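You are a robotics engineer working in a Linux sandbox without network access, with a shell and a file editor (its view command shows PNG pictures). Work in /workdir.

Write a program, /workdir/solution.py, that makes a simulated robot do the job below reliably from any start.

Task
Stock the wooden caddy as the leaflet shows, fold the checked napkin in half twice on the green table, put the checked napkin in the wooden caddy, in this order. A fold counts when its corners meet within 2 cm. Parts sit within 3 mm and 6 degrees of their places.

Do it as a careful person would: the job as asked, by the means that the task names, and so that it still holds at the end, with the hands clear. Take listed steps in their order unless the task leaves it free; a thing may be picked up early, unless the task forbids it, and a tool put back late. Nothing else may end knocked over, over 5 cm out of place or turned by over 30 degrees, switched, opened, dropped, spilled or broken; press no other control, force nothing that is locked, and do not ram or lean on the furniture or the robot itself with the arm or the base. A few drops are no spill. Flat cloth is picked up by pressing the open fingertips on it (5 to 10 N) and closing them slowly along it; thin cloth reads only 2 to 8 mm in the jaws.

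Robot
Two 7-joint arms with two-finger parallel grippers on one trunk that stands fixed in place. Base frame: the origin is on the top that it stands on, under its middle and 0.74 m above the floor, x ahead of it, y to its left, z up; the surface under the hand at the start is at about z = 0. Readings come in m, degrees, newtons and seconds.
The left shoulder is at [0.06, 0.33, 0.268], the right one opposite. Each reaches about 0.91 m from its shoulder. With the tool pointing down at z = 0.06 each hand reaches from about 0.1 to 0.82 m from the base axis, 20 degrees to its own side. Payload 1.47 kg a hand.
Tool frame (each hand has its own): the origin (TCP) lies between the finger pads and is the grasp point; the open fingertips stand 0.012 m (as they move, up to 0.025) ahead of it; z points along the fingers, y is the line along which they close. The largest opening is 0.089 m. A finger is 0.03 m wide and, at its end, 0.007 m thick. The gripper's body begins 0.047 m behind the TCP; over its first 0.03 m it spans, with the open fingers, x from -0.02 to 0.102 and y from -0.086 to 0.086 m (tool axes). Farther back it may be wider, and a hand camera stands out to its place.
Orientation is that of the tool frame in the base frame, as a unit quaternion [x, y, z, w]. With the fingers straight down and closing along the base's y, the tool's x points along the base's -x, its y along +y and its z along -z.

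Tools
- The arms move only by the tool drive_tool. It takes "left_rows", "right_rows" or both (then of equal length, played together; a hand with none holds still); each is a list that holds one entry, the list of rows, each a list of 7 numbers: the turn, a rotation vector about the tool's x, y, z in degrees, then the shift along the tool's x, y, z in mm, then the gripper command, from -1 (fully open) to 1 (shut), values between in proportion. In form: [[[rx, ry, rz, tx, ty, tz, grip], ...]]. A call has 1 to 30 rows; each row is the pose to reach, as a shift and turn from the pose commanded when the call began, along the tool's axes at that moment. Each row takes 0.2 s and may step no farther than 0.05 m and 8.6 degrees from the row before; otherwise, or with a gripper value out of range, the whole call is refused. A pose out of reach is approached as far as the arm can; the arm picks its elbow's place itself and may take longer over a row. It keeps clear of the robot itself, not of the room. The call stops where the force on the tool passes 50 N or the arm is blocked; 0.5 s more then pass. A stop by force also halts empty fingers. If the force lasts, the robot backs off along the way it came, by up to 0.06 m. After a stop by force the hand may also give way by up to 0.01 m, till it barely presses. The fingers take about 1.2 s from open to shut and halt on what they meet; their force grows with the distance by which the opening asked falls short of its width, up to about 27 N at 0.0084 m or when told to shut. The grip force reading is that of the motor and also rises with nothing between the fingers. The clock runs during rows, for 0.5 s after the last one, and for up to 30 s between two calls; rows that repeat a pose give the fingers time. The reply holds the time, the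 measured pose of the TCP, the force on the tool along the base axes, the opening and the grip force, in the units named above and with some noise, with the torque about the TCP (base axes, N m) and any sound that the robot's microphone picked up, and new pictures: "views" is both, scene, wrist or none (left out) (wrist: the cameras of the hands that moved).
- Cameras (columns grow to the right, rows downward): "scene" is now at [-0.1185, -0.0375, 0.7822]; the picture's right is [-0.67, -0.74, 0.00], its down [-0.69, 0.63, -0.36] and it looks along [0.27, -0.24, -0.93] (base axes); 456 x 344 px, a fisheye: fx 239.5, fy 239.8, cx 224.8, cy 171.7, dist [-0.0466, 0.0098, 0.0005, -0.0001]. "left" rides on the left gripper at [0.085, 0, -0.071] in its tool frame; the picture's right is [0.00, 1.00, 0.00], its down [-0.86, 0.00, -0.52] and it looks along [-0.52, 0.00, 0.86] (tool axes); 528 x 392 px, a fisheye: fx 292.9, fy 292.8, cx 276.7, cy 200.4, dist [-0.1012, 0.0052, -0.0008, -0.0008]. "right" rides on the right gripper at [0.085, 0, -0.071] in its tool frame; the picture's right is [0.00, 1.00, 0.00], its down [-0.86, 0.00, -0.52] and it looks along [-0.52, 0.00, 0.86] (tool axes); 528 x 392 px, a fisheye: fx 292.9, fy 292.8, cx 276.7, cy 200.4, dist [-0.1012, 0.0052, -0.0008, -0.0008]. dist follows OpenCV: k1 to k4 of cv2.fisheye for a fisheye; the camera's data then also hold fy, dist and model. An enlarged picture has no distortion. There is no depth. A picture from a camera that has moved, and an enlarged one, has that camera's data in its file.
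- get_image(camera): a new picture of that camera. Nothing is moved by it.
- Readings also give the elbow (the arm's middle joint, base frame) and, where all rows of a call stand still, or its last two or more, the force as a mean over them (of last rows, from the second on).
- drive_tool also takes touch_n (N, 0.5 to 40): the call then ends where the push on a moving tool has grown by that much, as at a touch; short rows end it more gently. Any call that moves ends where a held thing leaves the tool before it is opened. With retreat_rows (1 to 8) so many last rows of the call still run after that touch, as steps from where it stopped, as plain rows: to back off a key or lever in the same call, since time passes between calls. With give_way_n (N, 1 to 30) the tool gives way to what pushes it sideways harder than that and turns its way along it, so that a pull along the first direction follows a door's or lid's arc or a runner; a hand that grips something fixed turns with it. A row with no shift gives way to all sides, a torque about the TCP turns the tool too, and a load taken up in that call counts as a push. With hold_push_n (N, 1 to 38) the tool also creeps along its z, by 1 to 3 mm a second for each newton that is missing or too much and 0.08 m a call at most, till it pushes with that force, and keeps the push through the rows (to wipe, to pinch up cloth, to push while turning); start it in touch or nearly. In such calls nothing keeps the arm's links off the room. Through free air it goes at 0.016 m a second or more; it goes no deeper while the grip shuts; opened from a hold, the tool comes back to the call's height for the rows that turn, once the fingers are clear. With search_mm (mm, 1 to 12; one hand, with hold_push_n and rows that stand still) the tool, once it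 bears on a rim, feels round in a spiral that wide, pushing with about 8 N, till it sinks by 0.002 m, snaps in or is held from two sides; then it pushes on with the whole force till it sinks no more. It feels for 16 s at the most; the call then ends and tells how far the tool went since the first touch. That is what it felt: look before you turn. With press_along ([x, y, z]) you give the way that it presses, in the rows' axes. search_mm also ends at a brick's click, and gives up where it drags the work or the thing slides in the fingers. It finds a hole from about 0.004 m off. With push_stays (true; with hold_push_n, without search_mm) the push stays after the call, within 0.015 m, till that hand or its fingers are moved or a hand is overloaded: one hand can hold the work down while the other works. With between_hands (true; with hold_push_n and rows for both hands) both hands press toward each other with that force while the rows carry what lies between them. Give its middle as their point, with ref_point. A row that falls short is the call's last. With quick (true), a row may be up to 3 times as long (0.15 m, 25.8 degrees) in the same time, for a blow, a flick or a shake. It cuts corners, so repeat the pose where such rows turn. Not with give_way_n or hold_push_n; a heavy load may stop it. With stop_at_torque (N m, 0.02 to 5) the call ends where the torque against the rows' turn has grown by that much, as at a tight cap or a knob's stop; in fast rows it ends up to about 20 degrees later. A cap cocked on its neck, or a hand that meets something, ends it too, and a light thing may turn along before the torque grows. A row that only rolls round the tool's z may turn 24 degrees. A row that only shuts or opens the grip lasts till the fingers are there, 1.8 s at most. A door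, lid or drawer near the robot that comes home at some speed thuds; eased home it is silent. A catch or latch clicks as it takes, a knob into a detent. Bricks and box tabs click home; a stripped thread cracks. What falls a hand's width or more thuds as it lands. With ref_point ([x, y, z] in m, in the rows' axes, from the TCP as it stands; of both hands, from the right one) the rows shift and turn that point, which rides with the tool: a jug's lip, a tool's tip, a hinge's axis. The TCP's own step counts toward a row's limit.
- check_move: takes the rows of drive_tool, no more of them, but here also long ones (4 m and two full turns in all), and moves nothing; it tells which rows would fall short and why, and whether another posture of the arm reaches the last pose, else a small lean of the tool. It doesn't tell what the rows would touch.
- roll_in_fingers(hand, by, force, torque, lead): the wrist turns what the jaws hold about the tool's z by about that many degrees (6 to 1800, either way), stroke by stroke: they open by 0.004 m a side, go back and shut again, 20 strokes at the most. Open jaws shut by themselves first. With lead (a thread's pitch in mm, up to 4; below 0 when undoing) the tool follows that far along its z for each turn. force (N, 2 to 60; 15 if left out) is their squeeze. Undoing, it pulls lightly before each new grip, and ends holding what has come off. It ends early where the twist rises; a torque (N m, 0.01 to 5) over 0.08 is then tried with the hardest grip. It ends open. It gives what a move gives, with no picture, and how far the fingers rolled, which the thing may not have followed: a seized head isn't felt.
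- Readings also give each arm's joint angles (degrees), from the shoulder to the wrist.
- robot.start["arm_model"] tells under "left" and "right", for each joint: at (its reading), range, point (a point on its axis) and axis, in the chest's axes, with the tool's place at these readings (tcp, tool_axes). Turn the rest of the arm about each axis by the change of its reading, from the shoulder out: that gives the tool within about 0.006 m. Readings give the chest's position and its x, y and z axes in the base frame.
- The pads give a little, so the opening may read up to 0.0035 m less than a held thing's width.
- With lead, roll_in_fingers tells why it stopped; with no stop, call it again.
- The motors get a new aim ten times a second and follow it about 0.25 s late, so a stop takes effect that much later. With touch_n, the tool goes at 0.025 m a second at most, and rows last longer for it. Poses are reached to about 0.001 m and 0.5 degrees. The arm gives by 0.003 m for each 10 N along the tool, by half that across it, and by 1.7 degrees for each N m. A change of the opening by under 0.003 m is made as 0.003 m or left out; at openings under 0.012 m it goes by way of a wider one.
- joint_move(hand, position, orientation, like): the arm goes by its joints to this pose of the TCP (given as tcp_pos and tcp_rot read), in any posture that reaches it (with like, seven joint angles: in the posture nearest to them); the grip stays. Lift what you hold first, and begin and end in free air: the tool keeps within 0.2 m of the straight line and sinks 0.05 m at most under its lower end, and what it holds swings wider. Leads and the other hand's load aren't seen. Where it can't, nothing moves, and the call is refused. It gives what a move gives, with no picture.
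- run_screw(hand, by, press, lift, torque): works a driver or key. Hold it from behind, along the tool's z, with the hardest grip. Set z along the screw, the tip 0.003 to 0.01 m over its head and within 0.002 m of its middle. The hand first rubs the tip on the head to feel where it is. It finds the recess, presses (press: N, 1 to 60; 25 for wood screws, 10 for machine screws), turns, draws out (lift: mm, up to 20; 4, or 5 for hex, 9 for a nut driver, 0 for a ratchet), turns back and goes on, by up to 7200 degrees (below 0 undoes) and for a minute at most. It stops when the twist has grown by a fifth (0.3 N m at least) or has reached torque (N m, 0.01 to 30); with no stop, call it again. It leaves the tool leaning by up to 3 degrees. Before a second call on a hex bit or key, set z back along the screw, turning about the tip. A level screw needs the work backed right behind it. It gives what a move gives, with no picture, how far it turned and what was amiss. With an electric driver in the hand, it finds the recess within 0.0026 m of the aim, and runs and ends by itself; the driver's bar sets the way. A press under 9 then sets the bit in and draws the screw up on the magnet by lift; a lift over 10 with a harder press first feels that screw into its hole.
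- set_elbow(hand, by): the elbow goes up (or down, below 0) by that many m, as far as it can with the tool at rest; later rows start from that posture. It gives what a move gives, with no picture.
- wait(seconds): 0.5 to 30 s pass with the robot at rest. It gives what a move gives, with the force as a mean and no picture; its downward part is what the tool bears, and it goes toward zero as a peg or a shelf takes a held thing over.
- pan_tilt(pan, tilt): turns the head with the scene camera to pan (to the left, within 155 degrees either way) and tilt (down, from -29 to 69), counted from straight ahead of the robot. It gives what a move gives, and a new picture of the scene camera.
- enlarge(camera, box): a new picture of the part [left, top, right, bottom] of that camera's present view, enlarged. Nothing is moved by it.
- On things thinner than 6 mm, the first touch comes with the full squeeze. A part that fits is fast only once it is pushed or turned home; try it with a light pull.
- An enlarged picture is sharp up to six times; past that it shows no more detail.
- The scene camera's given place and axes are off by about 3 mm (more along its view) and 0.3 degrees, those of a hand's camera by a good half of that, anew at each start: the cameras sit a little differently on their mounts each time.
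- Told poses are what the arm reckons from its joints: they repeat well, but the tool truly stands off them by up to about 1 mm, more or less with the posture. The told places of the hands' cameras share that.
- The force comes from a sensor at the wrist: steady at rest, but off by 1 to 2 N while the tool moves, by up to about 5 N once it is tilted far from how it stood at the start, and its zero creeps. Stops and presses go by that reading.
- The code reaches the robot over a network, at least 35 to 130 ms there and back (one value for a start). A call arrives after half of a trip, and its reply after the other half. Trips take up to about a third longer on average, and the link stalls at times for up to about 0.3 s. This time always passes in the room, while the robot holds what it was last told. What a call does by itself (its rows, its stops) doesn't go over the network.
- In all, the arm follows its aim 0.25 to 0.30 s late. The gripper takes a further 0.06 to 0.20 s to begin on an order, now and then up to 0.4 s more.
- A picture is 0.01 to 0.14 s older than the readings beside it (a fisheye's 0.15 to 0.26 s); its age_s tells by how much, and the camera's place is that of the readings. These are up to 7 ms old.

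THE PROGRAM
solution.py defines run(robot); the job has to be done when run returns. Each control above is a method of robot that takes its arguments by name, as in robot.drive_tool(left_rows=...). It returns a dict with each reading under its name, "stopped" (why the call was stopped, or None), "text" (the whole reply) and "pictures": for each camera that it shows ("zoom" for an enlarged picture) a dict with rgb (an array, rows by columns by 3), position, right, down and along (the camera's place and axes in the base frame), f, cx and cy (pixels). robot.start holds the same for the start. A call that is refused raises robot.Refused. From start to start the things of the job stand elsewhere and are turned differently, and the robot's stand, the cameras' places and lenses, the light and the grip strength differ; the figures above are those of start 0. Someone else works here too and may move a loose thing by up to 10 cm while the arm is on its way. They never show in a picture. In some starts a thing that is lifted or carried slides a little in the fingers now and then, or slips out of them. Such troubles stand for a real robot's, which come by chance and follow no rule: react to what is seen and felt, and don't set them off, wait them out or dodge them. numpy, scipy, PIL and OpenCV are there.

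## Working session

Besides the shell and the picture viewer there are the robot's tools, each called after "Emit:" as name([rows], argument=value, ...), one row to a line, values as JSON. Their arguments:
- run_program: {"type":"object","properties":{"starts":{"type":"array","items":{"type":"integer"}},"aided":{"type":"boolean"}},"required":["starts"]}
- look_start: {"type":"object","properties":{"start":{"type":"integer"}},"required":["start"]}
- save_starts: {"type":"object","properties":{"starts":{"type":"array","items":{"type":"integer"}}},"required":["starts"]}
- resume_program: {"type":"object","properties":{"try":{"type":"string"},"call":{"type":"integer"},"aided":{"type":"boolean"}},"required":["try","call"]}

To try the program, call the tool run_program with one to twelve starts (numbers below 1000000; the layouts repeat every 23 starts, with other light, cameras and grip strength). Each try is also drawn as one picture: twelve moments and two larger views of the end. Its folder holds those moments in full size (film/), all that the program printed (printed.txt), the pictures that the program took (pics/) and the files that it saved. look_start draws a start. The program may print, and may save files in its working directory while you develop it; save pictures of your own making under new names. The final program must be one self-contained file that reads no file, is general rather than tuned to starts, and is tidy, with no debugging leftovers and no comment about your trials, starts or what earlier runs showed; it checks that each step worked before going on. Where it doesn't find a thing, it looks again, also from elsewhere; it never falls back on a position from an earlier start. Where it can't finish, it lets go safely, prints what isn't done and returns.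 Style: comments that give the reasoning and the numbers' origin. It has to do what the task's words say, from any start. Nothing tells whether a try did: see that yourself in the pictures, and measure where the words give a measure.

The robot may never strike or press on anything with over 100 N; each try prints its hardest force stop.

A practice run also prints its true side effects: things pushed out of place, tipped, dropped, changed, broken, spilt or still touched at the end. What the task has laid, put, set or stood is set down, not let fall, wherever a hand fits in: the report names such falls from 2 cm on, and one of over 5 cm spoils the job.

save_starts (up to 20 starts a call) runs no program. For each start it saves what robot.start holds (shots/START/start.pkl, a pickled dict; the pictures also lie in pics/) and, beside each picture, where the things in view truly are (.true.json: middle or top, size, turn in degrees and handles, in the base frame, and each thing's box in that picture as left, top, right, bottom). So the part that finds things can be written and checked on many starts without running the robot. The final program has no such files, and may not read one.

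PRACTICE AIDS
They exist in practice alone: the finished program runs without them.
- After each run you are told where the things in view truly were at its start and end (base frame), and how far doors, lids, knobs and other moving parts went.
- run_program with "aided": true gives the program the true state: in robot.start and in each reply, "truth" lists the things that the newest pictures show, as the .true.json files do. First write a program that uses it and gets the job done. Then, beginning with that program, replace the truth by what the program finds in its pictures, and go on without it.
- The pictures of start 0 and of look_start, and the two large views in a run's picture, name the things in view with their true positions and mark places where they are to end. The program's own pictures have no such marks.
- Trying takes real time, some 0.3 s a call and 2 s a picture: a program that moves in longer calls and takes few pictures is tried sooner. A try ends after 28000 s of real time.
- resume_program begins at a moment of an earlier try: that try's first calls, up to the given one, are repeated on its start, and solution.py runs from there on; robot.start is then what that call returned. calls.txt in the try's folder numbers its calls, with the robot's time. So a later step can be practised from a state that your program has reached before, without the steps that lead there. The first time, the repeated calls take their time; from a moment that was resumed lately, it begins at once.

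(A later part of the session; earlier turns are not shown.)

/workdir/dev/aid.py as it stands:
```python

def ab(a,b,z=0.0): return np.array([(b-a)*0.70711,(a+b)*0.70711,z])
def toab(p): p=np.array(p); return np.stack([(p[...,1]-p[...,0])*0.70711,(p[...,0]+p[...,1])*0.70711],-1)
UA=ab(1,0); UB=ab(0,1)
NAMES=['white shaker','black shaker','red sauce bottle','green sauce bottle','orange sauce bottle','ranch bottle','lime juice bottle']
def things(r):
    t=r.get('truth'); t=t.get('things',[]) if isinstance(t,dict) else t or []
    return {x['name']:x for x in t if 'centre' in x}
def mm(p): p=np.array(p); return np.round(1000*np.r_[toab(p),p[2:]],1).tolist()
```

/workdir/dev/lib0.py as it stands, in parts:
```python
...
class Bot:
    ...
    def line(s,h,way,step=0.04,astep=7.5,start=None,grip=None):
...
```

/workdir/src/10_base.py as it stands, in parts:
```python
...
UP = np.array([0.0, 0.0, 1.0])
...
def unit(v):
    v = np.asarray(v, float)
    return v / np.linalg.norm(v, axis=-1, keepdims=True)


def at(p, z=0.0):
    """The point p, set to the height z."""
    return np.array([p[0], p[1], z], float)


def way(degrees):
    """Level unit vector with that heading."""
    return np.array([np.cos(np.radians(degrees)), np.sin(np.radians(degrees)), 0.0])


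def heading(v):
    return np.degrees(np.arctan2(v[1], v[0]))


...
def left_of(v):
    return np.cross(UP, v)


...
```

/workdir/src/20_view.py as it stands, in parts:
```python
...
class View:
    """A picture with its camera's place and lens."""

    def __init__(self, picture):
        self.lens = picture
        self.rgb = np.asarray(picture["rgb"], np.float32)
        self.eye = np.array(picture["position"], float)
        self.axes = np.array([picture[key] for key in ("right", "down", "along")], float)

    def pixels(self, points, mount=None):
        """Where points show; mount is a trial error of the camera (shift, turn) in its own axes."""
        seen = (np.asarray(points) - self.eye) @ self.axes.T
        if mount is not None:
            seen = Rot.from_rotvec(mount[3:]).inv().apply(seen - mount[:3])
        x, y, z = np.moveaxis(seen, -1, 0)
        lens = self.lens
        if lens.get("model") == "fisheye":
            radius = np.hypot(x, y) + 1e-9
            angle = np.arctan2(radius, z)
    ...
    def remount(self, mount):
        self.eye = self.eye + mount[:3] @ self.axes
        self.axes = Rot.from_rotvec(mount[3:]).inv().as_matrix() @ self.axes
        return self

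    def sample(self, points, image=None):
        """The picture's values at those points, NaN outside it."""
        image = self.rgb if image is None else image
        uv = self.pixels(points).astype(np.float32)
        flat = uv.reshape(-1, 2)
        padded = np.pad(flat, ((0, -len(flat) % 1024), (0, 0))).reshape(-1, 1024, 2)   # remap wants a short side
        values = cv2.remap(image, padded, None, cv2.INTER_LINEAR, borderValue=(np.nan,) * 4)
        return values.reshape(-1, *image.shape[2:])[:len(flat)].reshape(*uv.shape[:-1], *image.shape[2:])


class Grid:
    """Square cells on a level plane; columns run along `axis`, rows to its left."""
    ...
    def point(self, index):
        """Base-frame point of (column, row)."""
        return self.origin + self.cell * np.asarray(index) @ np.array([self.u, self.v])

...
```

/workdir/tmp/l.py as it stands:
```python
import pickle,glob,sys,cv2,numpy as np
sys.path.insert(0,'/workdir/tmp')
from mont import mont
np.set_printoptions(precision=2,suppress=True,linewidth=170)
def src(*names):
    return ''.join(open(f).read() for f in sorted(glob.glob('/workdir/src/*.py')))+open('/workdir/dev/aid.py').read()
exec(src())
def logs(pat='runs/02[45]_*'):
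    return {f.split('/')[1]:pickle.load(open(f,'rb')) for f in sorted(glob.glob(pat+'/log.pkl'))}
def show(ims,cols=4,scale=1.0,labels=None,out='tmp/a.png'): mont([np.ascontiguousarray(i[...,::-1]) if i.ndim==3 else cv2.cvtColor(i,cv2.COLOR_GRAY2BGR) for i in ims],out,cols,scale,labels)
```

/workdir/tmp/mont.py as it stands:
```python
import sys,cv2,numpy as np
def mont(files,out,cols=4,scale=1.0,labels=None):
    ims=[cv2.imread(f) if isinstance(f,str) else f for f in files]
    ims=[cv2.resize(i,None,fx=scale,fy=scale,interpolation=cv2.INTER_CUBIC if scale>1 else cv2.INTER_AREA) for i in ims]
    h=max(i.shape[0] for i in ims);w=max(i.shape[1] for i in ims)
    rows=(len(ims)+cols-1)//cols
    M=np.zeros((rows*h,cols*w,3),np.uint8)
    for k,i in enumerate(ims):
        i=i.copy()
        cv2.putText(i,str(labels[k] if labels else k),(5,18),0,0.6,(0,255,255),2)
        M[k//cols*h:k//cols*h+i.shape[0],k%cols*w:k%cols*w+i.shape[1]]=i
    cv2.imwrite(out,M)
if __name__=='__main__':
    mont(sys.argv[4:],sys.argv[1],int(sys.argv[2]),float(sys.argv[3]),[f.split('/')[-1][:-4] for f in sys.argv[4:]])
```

View /workdir/tmp/a.png

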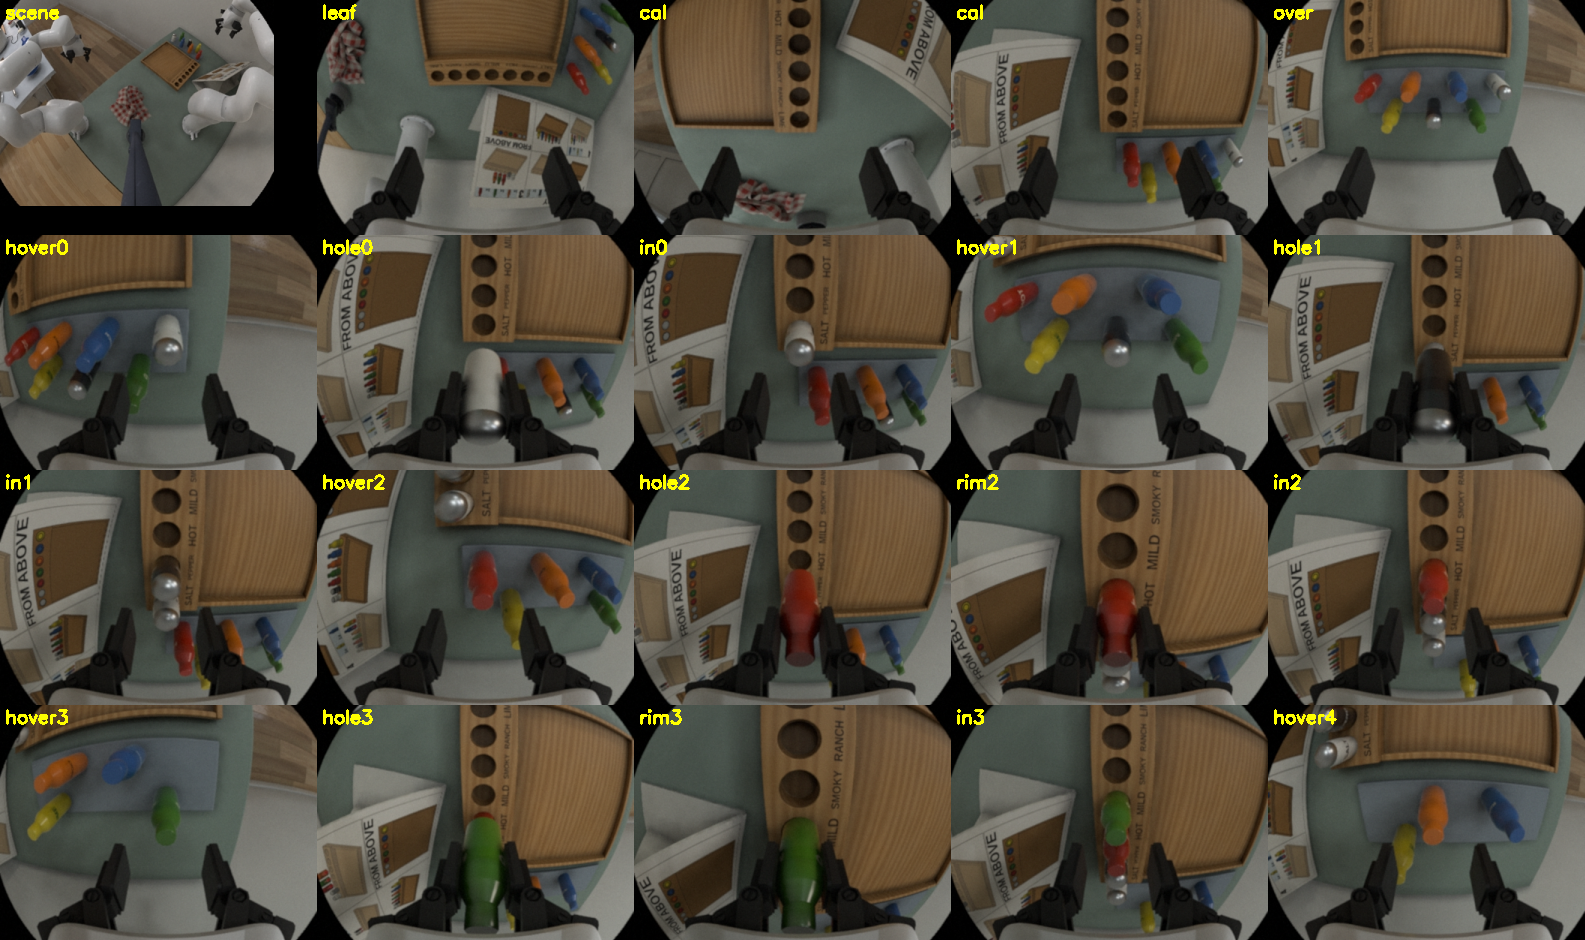

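View /workdir/tmp/b.png

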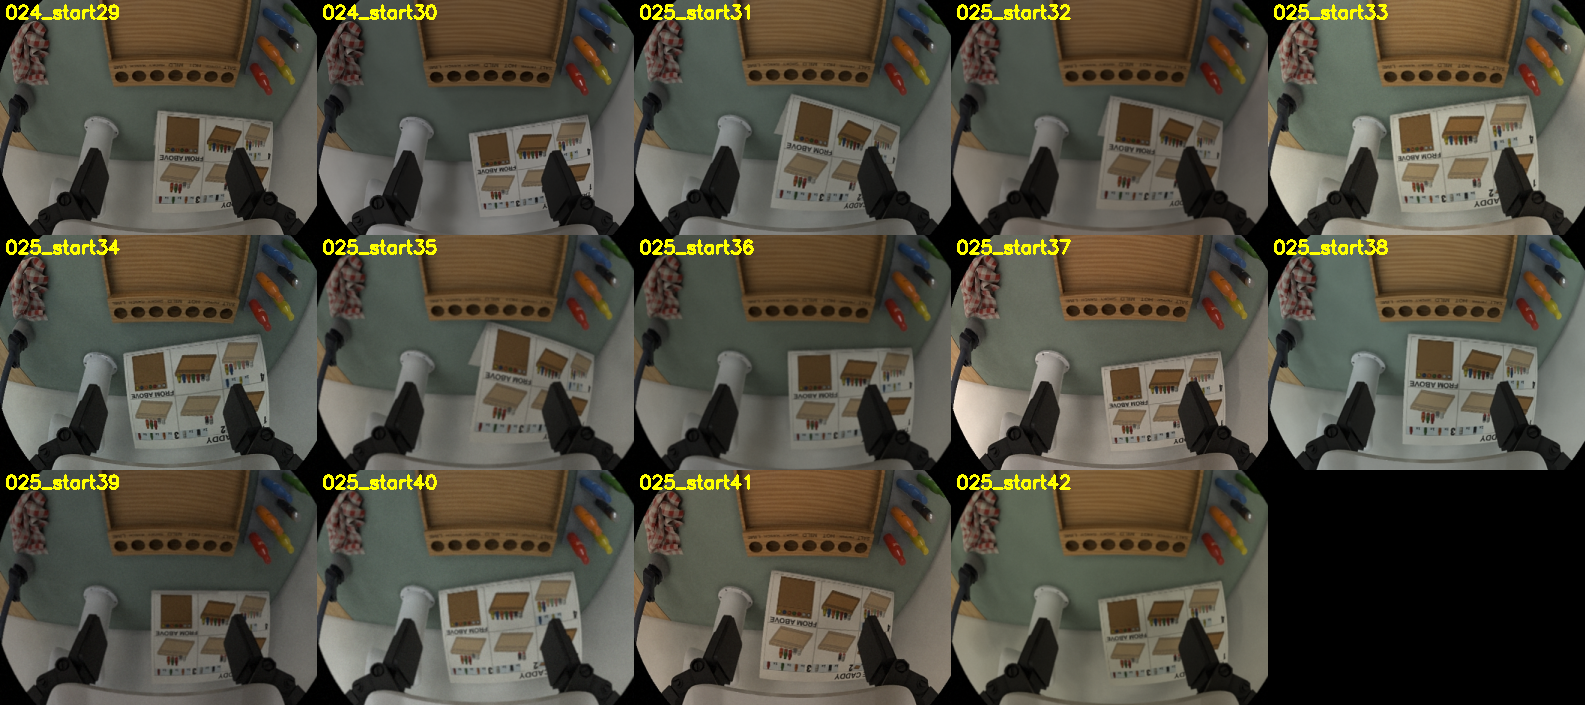

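```bash
cd /workdir && cat >> tmp/l.py <<'EOF'
import json
def load(f):
    c=json.load(open(f[:-4]+'.json')); c['rgb']=cv2.imread(f)[...,::-1].copy(); return c
def get(l,tag,i=0): return [x for x in l if x[0]==tag][i]
EOF
python3 - <<'EOF'
exec(open('tmp/l.py').read())
L=logs()
ims=[]
for n,l in L.items():
    v=View(get(l,'hole0')[1]); im=v.rgb[0:260,0:330]; im=np.clip(im*220/np.percentile(im,95),0,255).astype(np.uint8)
    ims.append(im)
show(ims,5,0.95,[n[-2:] for n in L])
v=View(load('runs/005_start0/pics/019_zoom.png')); ims=[]
for p in ([0.607,-0.407],[0.674,-0.419],[0.552,-0.462]):
    p=np.r_[p,0.008]; s=unit(left_of(at(p-v.eye)))
    X,Z=np.meshgrid(np.arange(-0.025,0.025,0.0002),np.arange(0.105,-0.01,-0.0002))
    im=np.nan_to_num(v.sample(p+X[...,None]*s+Z[...,None]*UP)).astype(np.uint8)
    for z in range(0,101,10): cv2.putText(im,f'_{z}',(0,int((105-z)/0.2)),0,0.4,(255,255,255))
    for x in range(-20,21,5): cv2.line(im,(int((x+25)/0.2),0),(int((x+25)/0.2),10),(255,255,255))
    ims.append(im)
print(v.eye)
show(ims,3,1.2,out='tmp/b.png')
EOF
```

```text
[ 0.5  -0.15  0.09]
```

View /workdir/tmp/a.png

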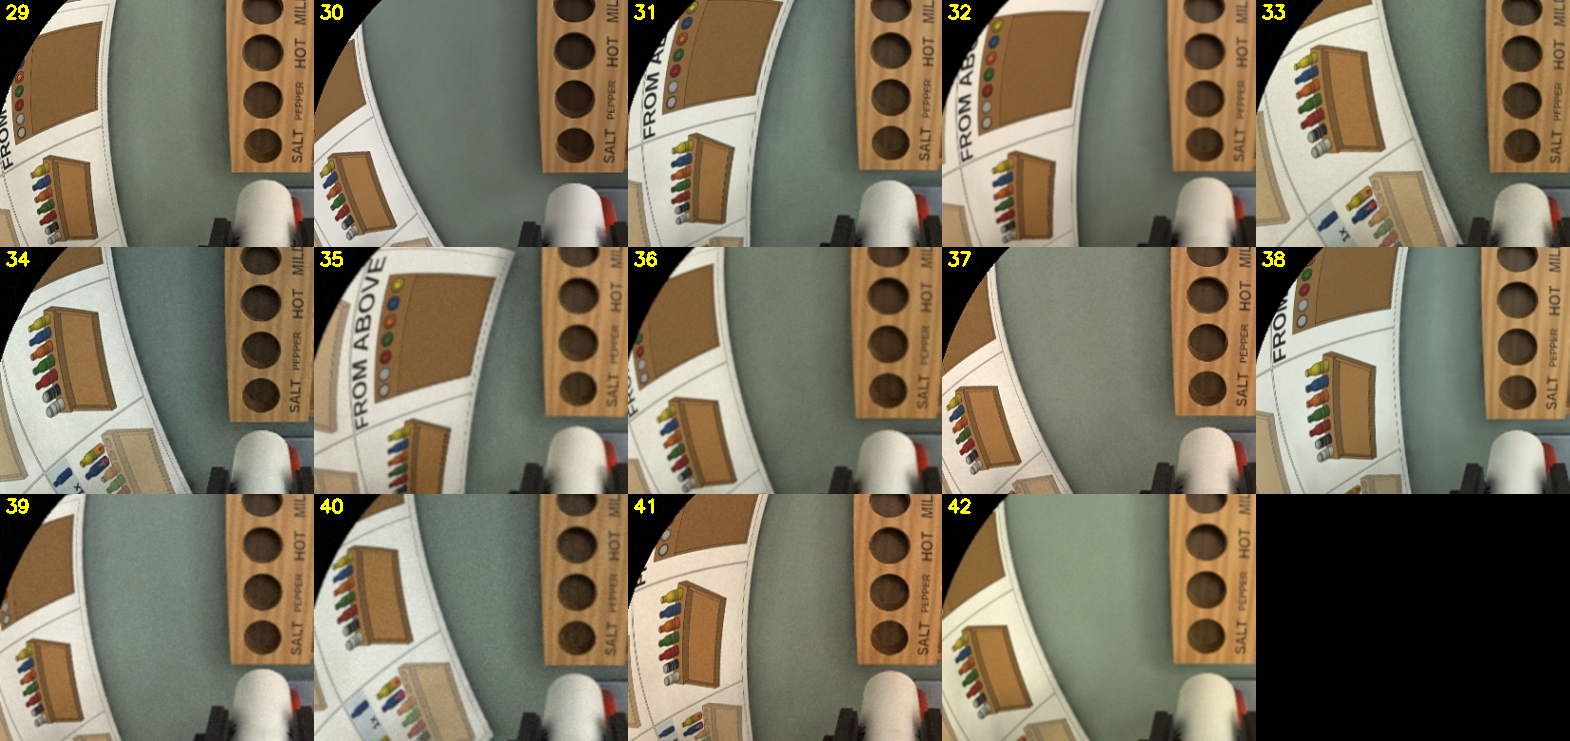

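View /workdir/tmp/b.png

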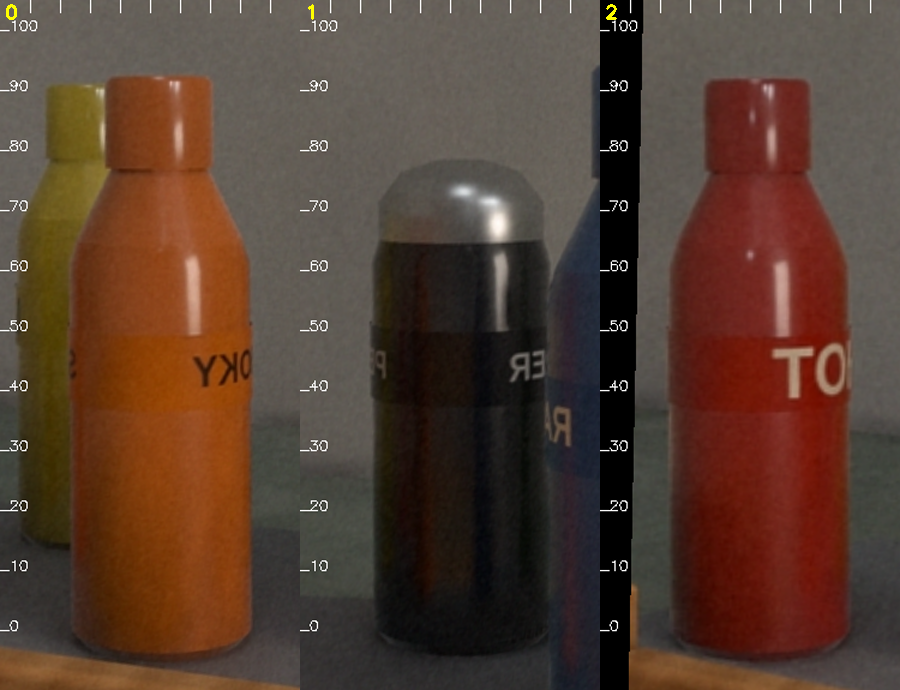

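```bash
cd /workdir && python3 - <<'EOF'
exec(open('tmp/l.py').read())
L=logs()
def ch(c): c=np.log(c+4); return np.array([c[0]-c[1],c[2]-c[1],c.max()])
R={}
for n,l in L.items():
    x=get(l,'over'); v=View(x[1])
    tb=ch(np.nanmedian(v.sample(Grid(ab(-0.87,0.17),(0.05,0.1),0.004,UA).points).reshape(-1,3),0))
    R.setdefault('table(abs)',[]).append(tb)
    R.setdefault('wood',[]).append(ch(np.nanmedian(v.sample(Grid(ab(-0.6,0.17),(0.03,0.1),0.004,UA).points).reshape(-1,3),0))-tb)
    R.setdefault('board',[]).append(ch(np.nanmedian(v.sample(Grid(ab(-0.745,0.18),(0.04,0.13),0.004,UA).points).reshape(-1,3),0))-tb)
    for k,m in enumerate(NAMES):
        for tag in ('over','hover%d'%k):
            x=get(l,tag); v=View(x[1])
            if m not in x[2] or x[2][m]['tilt']>5: continue
            p=at(x[2][m]['centre'],0.008); e=unit(at(v.eye-p))
            P=np.array([p+UP*h+0.014*Rot.from_euler('z',a,degrees=True).apply(e) for h in np.arange(0.01,0.06,0.004) for a in(-50,-25,0,25,50)])
            R.setdefault(m[:6]+tag[:4],[]).append(ch(np.nanmedian(v.sample(P),0))-tb)
for k,a in R.items(): a=np.array(a); print(k.ljust(12),a.mean(0),'min',a.min(0),'max',a.max(0))
EOF
```

```text
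table(abs)   [-0.09 -0.13  4.45] min [-0.15 -0.19  4.31] max [-0.03 -0.09  4.58]
wood         [ 0.36 -0.29  0.29] min [ 0.3  -0.32  0.2 ] max [ 0.4  -0.24  0.41]
board        [ 0.05  0.1  -0.26] min [ 0.    0.08 -0.37] max [ 0.08  0.15 -0.14]
white over   [0.09 0.06 0.  ] min [ 0.05  0.04 -0.12] max [0.11 0.11 0.18]
white hove   [0.09 0.06 0.37] min [0.04 0.03 0.24] max [0.11 0.1  0.59]
black over   [ 0.08  0.13 -0.95] min [ 0.01  0.1  -1.12] max [ 0.12  0.17 -0.78]
black hove   [ 0.06  0.15 -0.81] min [ 0.    0.14 -0.93] max [ 0.09  0.19 -0.62]
red saover   [ 0.92 -0.01  0.11] min [ 0.72 -0.09  0.02] max [1.06 0.06 0.25]
red sahove   [ 0.86 -0.05 -0.03] min [ 0.7  -0.31 -0.28] max [1.   0.05 0.31]
green over   [-0.25 -0.37 -0.52] min [-0.33 -0.47 -0.69] max [-0.18 -0.26 -0.41]
green hove   [-0.26 -0.34 -0.21] min [-0.33 -0.41 -0.41] max [-0.19 -0.25 -0.06]
orangeover   [ 0.52 -0.34  0.28] min [ 0.41 -0.54  0.14] max [ 0.6  -0.13  0.45]
orangehove   [ 0.61 -0.43  0.26] min [ 0.54 -0.56  0.12] max [ 0.69 -0.34  0.56]
ranch over   [-0.11  0.31 -0.23] min [-0.14  0.24 -0.38] max [-0.05  0.39 -0.06]
ranch hove   [-0.2   0.44 -0.12] min [-0.28  0.36 -0.23] max [-0.18  0.5  -0.01]
lime jover   [ 0.18 -0.86 -0.  ] min [ 0.14 -1.03 -0.17] max [ 0.22 -0.67  0.18]
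lime jhove   [ 0.18 -0.79  0.2 ] min [ 0.11 -1.28  0.05] max [ 0.29 -0.64  0.46]
```

```bash
cd /workdir && python3 - <<'EOF'
s=open('src/20_view.py').read()
s=s.replace('''    def __init__(self, picture):
        self.lens = picture
        self.rgb = np.asarray(picture["rgb"], np.float32)
        self.eye = np.array(picture["position"], float)
        self.axes = np.array([picture[key] for key in ("right", "down", "along")], float)
''','''    def __init__(self, picture):
        self.lens = picture
        self.eye = np.array(picture["position"], float)
        self.axes = np.array([picture[key] for key in ("right", "down", "along")], float)
        # Tone = (log red/green, log blue/green, log brightness). Light and colour cast only
        # add to it, so tones are told as differences from the green table's.
        self.rgb = cv2.GaussianBlur(np.asarray(picture["rgb"], np.float32), (0, 0), 0.7)
        log = np.log(self.rgb + 4)
        self.tone = np.dstack([log[..., 0] - log[..., 1], log[..., 2] - log[..., 1], log.max(2)])
        # The table is the greenest of the dull surfaces and fills over a tenth of any picture.
        tones = cv2.resize(self.tone, None, fx=1 / 6, fy=1 / 6, interpolation=cv2.INTER_AREA).reshape(-1, 3)
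        dull = tones[(np.abs(tones[:, :2]).max(1) < 0.3) & (tones[:, 2] > np.log(25))]
        if len(dull):
            self.tone -= np.median(dull[np.argsort(dull[:, 0] + 0.3 * dull[:, 1])[:len(tones) // 8]], 0)
''')
s=s.replace('''        """The picture's values at those points, NaN outside it."""
        image = self.rgb if image is None else image''','''        """The tones (or that image's values) at those points, NaN outside the picture."""
        image = self.tone if image is None else image''')
s+='''

def across(view, points, tangents):
    """Unit normals of an outline as the camera sees it: square to the line of sight and the outline."""
    return unit(np.cross(tangents, points - view.eye))


def edge_profiles(view, points, normals, reach, contrast):
    """How strong an edge lies at each offset along the normals; `contrast` rates a step in tone.

    The step is taken over 3 pixels, about the blur of these cameras."""
    half = 1.5 * np.linalg.norm(points.mean(0) - view.eye) / view.lens["f"]
    offsets = np.arange(-reach, reach + 1e-9, half / 4)
    line = points[:, None] + offsets[:, None] * normals[:, None]
    inner, outer = (view.sample(line + side * half * normals[:, None]) for side in (-1, 1))
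    return offsets, np.nan_to_num(contrast(outer - inner))


def best_shift(profiles, normals, shifts):
    """Of the trial shifts, the one that lays an outline on the most edges, and its mean edge strength."""
    offsets, strength = profiles
    moved = shifts @ normals.T
    scores = np.mean([np.interp(moved[:, i], offsets, strength[i], 0, 0) for i in range(len(normals))], 0)
    return shifts[np.argmax(scores)], scores.max()


def lattice(*steps):
    """All sums of one vector from each of the lists."""
    total = np.zeros((1, 3))
    for vectors in steps:
        total = (total[:, None] + np.asarray(vectors)).reshape(-1, 3)
    return total


def span(axis, reach, count):
    return np.linspace(-reach, reach, count)[:, None] * np.asarray(axis, float)


def level_shifts(reach, count):
    return lattice(span([1, 0, 0], reach, count), span([0, 1, 0], reach, count))
'''
open('src/20_view.py','w').write(s)
EOF
cat > src/30_caddy.py <<'EOF'


# ---------------------------------------------------------------------------
# The caddy: a row of seven holes in a block, and a tray beside it (measured on the thing)
# ---------------------------------------------------------------------------
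HOLES, PITCH, HOLE_RADIUS = 7, 0.040, 0.016
BLOCK_TOP, HOLE_FLOOR = 0.030, 0.008
TRAY_FROM_ROW = 0.161                       # middle of the tray's floor from the row of holes
TRAY_SIZE, TRAY_FLOOR = (0.270, 0.232), 0.006
WOOD = np.array([0.36, -0.29])              # its colour, as a tone


class Caddy:
    """Pose of the caddy: `middle` of the row of holes, and `along` the row from the first hole to the last.

    Seen from the tray, the first hole is on the left; so the tray lies to the right of `along`."""

    def __init__(self, middle, along):
        self.middle, self.along = at(middle, BLOCK_TOP), unit(at(along))
        self.front = -left_of(self.along)
        self.tray = at(self.middle + TRAY_FROM_ROW * self.front, TRAY_FLOOR)

    def hole(self, number):
        return self.middle + (number - (HOLES - 1) / 2) * PITCH * self.along

    def fitted(self, centres):
        """The pose that fits the measured holes {number: centre}; fewer than three leave its turn as it is."""
        numbers, points = np.array(list(centres)), np.array(list(centres.values()))
        along = self.along if len(centres) < 3 else unit((numbers - numbers.mean()) @ points)
        return Caddy(points.mean(0) - (numbers.mean() - (HOLES - 1) / 2) * PITCH * along, along)


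def woodness(tones):
    return np.exp(-np.sum((tones[..., :2] - WOOD) ** 2, -1) / 0.22 ** 2)


def search_caddy(view, grid, first=0, roughly=None):
    """Looks over the grid for the row of holes that are still empty, from number `first` on.

    A hole is a dark disc ringed by wood. `roughly` is the row's direction to within 60 degrees."""
    tones = view.sample(grid.points)
    wood = np.nan_to_num(woodness(tones)).astype(np.float32)
    light = np.nan_to_num(tones[..., 2], nan=-1)
    count = int(0.022 / grid.cell)
    radius = grid.cell * np.hypot(*np.mgrid[-count:count + 1, -count:count + 1])

    def mean(image, inner, outer):
        kernel = ((radius >= inner) & (radius < outer)).astype(np.float32)
        return cv2.filter2D(image, -1, kernel / kernel.sum())

    dark = np.clip((mean(light, 0.017, 0.022) - mean(light, 0, 0.014)) * mean(wood, 0.017, 0.022), 0, 0.5)
    dark = dark + 1e-3 * cv2.GaussianBlur(dark, (0, 0), 3)          # no ties on the clipped tops
    peaks = np.argwhere((dark == cv2.dilate(dark, np.ones((9, 9)))) & (dark > 0.12))[:, ::-1]

    def read(image, points):
        index = np.clip(np.rint(grid.index(points)).astype(int), 0, np.array(image.shape[::-1]) - 1)
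        return image[index[..., 1], index[..., 0]]

    best, found = 0.1, None
    turns = range(0, 360) if roughly is None else heading(roughly) + np.array(sorted(range(-60, 61), key=abs))
    for peak in grid.point(peaks):
        for along in map(way, turns):
            caddy = Caddy(peak + ((HOLES - 1) / 2 - first) * PITCH * along, along)
            darkness = read(dark, caddy.hole(np.arange(first, HOLES)[:, None]))
            # The weakest hole counts most: a row taken one hole off has one on bare wood.
            score = min(darkness.min() * 2, darkness.mean())
            if score > best and read(wood, caddy.tray + span(along, 0.1, 9)).mean() > 0.3:
                best, found = score, caddy
    return found


def measure_holes(view, caddy, first=0):
    """Centres {number: point} of the empty holes that show clearly within 5 mm of where they should be."""
    turn = np.radians(np.arange(0, 360, 7.5))
    radial = np.stack([np.cos(turn), np.sin(turn), 0 * turn], 1)
    centres = {}
    for number in range(first, HOLES):
        centre = caddy.hole(number)
        for reach in (0.005, 0.0006):
            rim = centre + HOLE_RADIUS * radial
            normals = across(view, rim, -left_of(radial))
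            profiles = edge_profiles(view, rim, normals, 2 * reach, lambda step: np.tanh(step[..., 2] / 0.6))
            shift, strength = best_shift(profiles, normals, level_shifts(reach, 25))
            centre = centre + shift
        steep = unit(view.eye - centre)[2] > 0.75           # a slanting view turns height errors into level ones
        if strength > 0.35 and steep and not np.isnan(view.sample(centre + 1.2 * HOLE_RADIUS * radial)).any():
            centres[number] = centre
    return centres


def fit_mount(sightings, caddy):
    """The hand camera's error on its mount, from the holes seen with the hand facing opposite ways.

    sightings: (view, centres). The error turns with the hand and the caddy doesn't, which parts them."""
    def misfit(guess):
        mount, trial = guess[:6], Caddy(caddy.middle + [*guess[6:8], 0], way(heading(caddy.along) + guess[8]))
        pixels = [view.pixels([trial.hole(n) for n in centres], mount) - view.pixels(list(centres.values()))
                  for view, centres in sightings]
        # Weights: 0.3 px for a hole; the data sheet's 2 mm and 0.2 degrees for the mount.
        return np.r_[np.concatenate(pixels).ravel() / 0.3, mount[:3] / 0.002, mount[3:] / np.radians(0.2)]

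    return least_squares(misfit, np.zeros(9), x_scale=[0.001] * 8 + [0.1]).x[:6]
EOF
python3 - <<'EOF'
exec(open('tmp/l.py').read())
import time
L=logs(); MO={}
for n,l in L.items():
    t=time.time()
    v=View(get(l,'scene')[1]); c=search_caddy(v,Grid([0.4,0,BLOCK_TOP],(0.5,0.7),0.002)); t=time.time()-t
    S=[]
    if c is None: print(n,'none'); continue
    s=f'{n[-2:]} {t:.1f}s {mm(c.middle)[:2]} {heading(c.along):.0f}'
    for i in (0,1):
        v=View(get(l,'cal',i)[1]); 
        H=measure_holes(v,Caddy(ab(-0.5196,0.038),UA)); S.append((v,H)); s+=f' | {list(H)} {mm(c.fitted(H).middle)[:2]}'
    m=fit_mount(S,c); MO[n]=m
    print(s,1000*m[:3],np.degrees(m[3:]))
    s=''
    for k in range(7):
        try: x=get(l,'hole%d'%k)
        except: continue
        v=View(x[1]).remount(m); H=measure_holes(v,Caddy(ab(-0.5196,0.038),UA),k)
        s+=f" {k}:{''.join(map(str,H))} "+(str(mm(c.fitted(H).hole(k)-ab(-0.6396+0.04*k,0.038))[:2]) if H else '')
    print('   ',s)
pickle.dump(MO,open('tmp/mounts.pkl','wb'))
EOF
```

```text
29 0.4s [-522.1, 48.1] 135 | [2, 3, 4, 5, 6] [-518.8, 36.8] | [0, 1, 2, 3, 4] [-520.0, 37.5] [-0.3  -0.04 -1.99] [-0.   -0.01 -0.01]
     0:012 [0.0, -0.6] 1:123 [0.1, -0.3] 2:234 [-0.1, -0.6] 3:345 [-0.3, -0.6] 4:456 [-0.1, -0.6] 5:56 [0.4, -0.9] 6:6 [-0.3, -0.9]
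30 0.6s [-520.6, 43.8] 135 | [2, 3, 4, 5, 6] [-517.8, 40.6] | [0, 1, 2, 3, 4] [-520.1, 37.1] [ 1.48 -1.03  0.54] [0.06 0.06 0.03]
     0:012 [0.4, 0.9] 1:123 [0.2, 0.9] 2:234 [0.3, 0.8] 3:345 [0.2, 1.1] 4:456 [0.3, 0.9] 5:56 [0.6, 0.9] 6:6 [0.0, 1.1]
31 0.4s [-527.7, 50.9] 135 | [2, 3, 4, 5, 6] [-521.4, 39.3] | [0, 1, 2, 3, 4] [-520.2, 36.7] [ 1.11  0.72 -0.74] [-0.02  0.04  0.02]
     0:012 [-0.9, -0.8] 1:123 [-1.4, 0.0] 2:  3:345 [0.3, -2.6] 5:56 [0.0, -1.5] 6:6 [-0.0, -1.1]
32 0.5s [-529.1, 49.5] 135 | [2, 3, 4, 5, 6] [-521.9, 39.0] | [0, 1, 2, 3, 4] [-520.4, 37.7] [ 0.59  0.97 -1.73] [-0.07  0.02  0.01]
     0:012 [-1.8, 0.6] 1:123 [-1.7, 0.6] 2:234 [-1.8, 0.8] 3:345 [-1.8, 0.6] 4:456 [-1.3, 0.6] 5:56 [-2.4, 0.8] 6:6 [-2.1, 0.6]
33 0.4s [-527.7, 36.0] 134 | [2, 3, 4, 5, 6] [-518.7, 36.1] | [0, 1, 2, 3, 4] [-520.7, 39.1] [-1.25 -0.21 -2.71] [ 0.01 -0.05 -0.02]
     0:012 [-0.8, -0.3] 1:123 [-1.0, -0.2] 2:234 [-0.9, -0.3] 3:345 [-0.7, 0.0] 4:456 [-0.6, 0.2] 5:56 [-1.2, 0.9] 6:6 [-0.0, 0.4]
34 0.5s [-524.9, 42.4] 135 | [2, 3, 4, 5, 6] [-518.4, 39.6] | [0, 1, 2, 3, 4] [-523.3, 36.0] [ 1.51 -1.42 -2.75] [0.06 0.06 0.03]
     0:012 [-1.6, 0.0] 1:123 [-1.5, 0.1] 2:234 [-1.6, -0.0] 3:345 [-1.4, 0.3] 4:456 [-1.3, -0.0] 5:56 [-1.3, 0.0] 6:6 [-1.2, 0.0]
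35 0.6s [-524.9, 39.6] 135 | [2, 3, 4, 5, 6] [-520.0, 37.7] | [0, 1, 2, 3, 4] [-517.8, 36.9] [ 0.34  0.8  -0.04] [-0.07  0.01  0.01]
     0:012 [0.5, -0.5] 1:123 [0.2, -0.6] 2:234 [0.3, -0.6] 3:345 [-0.2, -1.6] 4:456 [0.0, -1.7] 5:56 [0.1, -1.9] 6:6 [-0.3, -2.0]
36 0.4s [-509.3, 43.8] 135 | [2, 3, 4, 5, 6] [-519.7, 41.3] | [0, 1, 2, 3, 4] [-520.2, 37.5] [ 1.59 -0.69  1.41] [-0.01  0.06  0.03]
     0:012 [-0.7, 1.4] 1:123 [-0.7, 1.2] 2:234 [-0.5, -0.6] 3:345 [-0.7, -0.1] 5:56 [-0.1, 0.7] 6:6 [0.1, 0.8]
37 0.5s [-512.2, 35.4] 135 | [2, 3, 4, 5, 6] [-520.9, 36.5] | [0, 1, 2, 3, 4] [-518.3, 39.2] [-1.17  1.03 -0.09] [-0.06 -0.05 -0.02]
     0:012 [0.2, 0.1] 1:123 [0.1, -0.0] 2:234 [0.0, 0.0] 3:345 [0.0, -0.0] 4:456 [-0.1, 0.3] 5:56 [0.5, -0.3] 6:6 [0.2, 0.3]
38 0.5s [-510.7, 39.6] 135 | [2, 3, 4, 5, 6] [-518.9, 42.5] | [0, 1, 2, 3, 4] [-521.5, 37.7] [ 2.04 -0.1  -3.72] [0.03 0.08 0.04]
     0:012 [-1.3, 2.4] 1:123 [-1.2, 2.6] 2:234 [-0.9, 2.7] 3:345 [-1.0, 2.4] 4:456 [-0.7, 2.7] 5:56 [-1.3, 0.7] 6:6 [-1.8, -2.4]
39 0.5s [-520.6, 49.5] 135 | [2, 3, 4, 5, 6] [-521.6, 40.0] | [0, 1, 2, 3, 4] [-518.9, 37.9] [ 0.89  1.89 -2.81] [-0.06  0.03  0.02]
     0:012 [-0.8, 1.8] 1:123 [-0.1, 1.3] 2:234 [-0.8, 0.9] 3:345 [-1.0, 1.5] 4:456 [-1.0, 1.5] 5:56 [-0.9, 1.3] 6:6 [-1.5, -0.0]
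40 0.5s [-507.9, 36.8] 135 | [2, 3, 4, 5, 6] [-520.5, 40.7] | [0, 1, 2, 3, 4] [-519.4, 37.0] [1.56 0.16 0.34] [-0.06  0.06  0.03]
     0:012 [-0.4, 1.2] 1:123 [-0.6, 1.2] 2:234 [-0.4, 1.1] 3:345 [-0.5, 0.6] 4:  5:56 [-0.7, 1.1] 6:6 [-0.6, 0.9]
41 0.4s [-520.6, 41.0] 135 | [2, 3, 4, 5, 6] [-519.4, 38.4] | [0, 1, 2, 3, 4] [-518.8, 37.8] [ 0.27  1.14 -3.51] [-0.04  0.01  0.  ]
     0:012 [0.4, -0.6] 1:123 [0.3, 0.3] 2:234 [0.3, 0.3] 3:345 [0.2, 0.3] 4:456 [0.3, 0.3] 5:56 [0.3, 0.3] 6:6 [0.3, 0.9]
42 0.4s [-529.1, 38.2] 135 | [2, 3, 4, 5, 6] [-522.8, 37.4] | [0, 1, 2, 3, 4] [-520.1, 38.8] [-0.61  0.58  1.91] [-0.05 -0.02 -0.01]
     0:012 [-1.4, 0.0] 1:123 [-1.2, 0.0] 2:234 [-1.8, 0.3] 3:345 [-1.5, 0.0] 4:456 [-1.5, 0.3] 5:56 [-1.6, 0.8] 6:6 [-1.7, 0.6]
```

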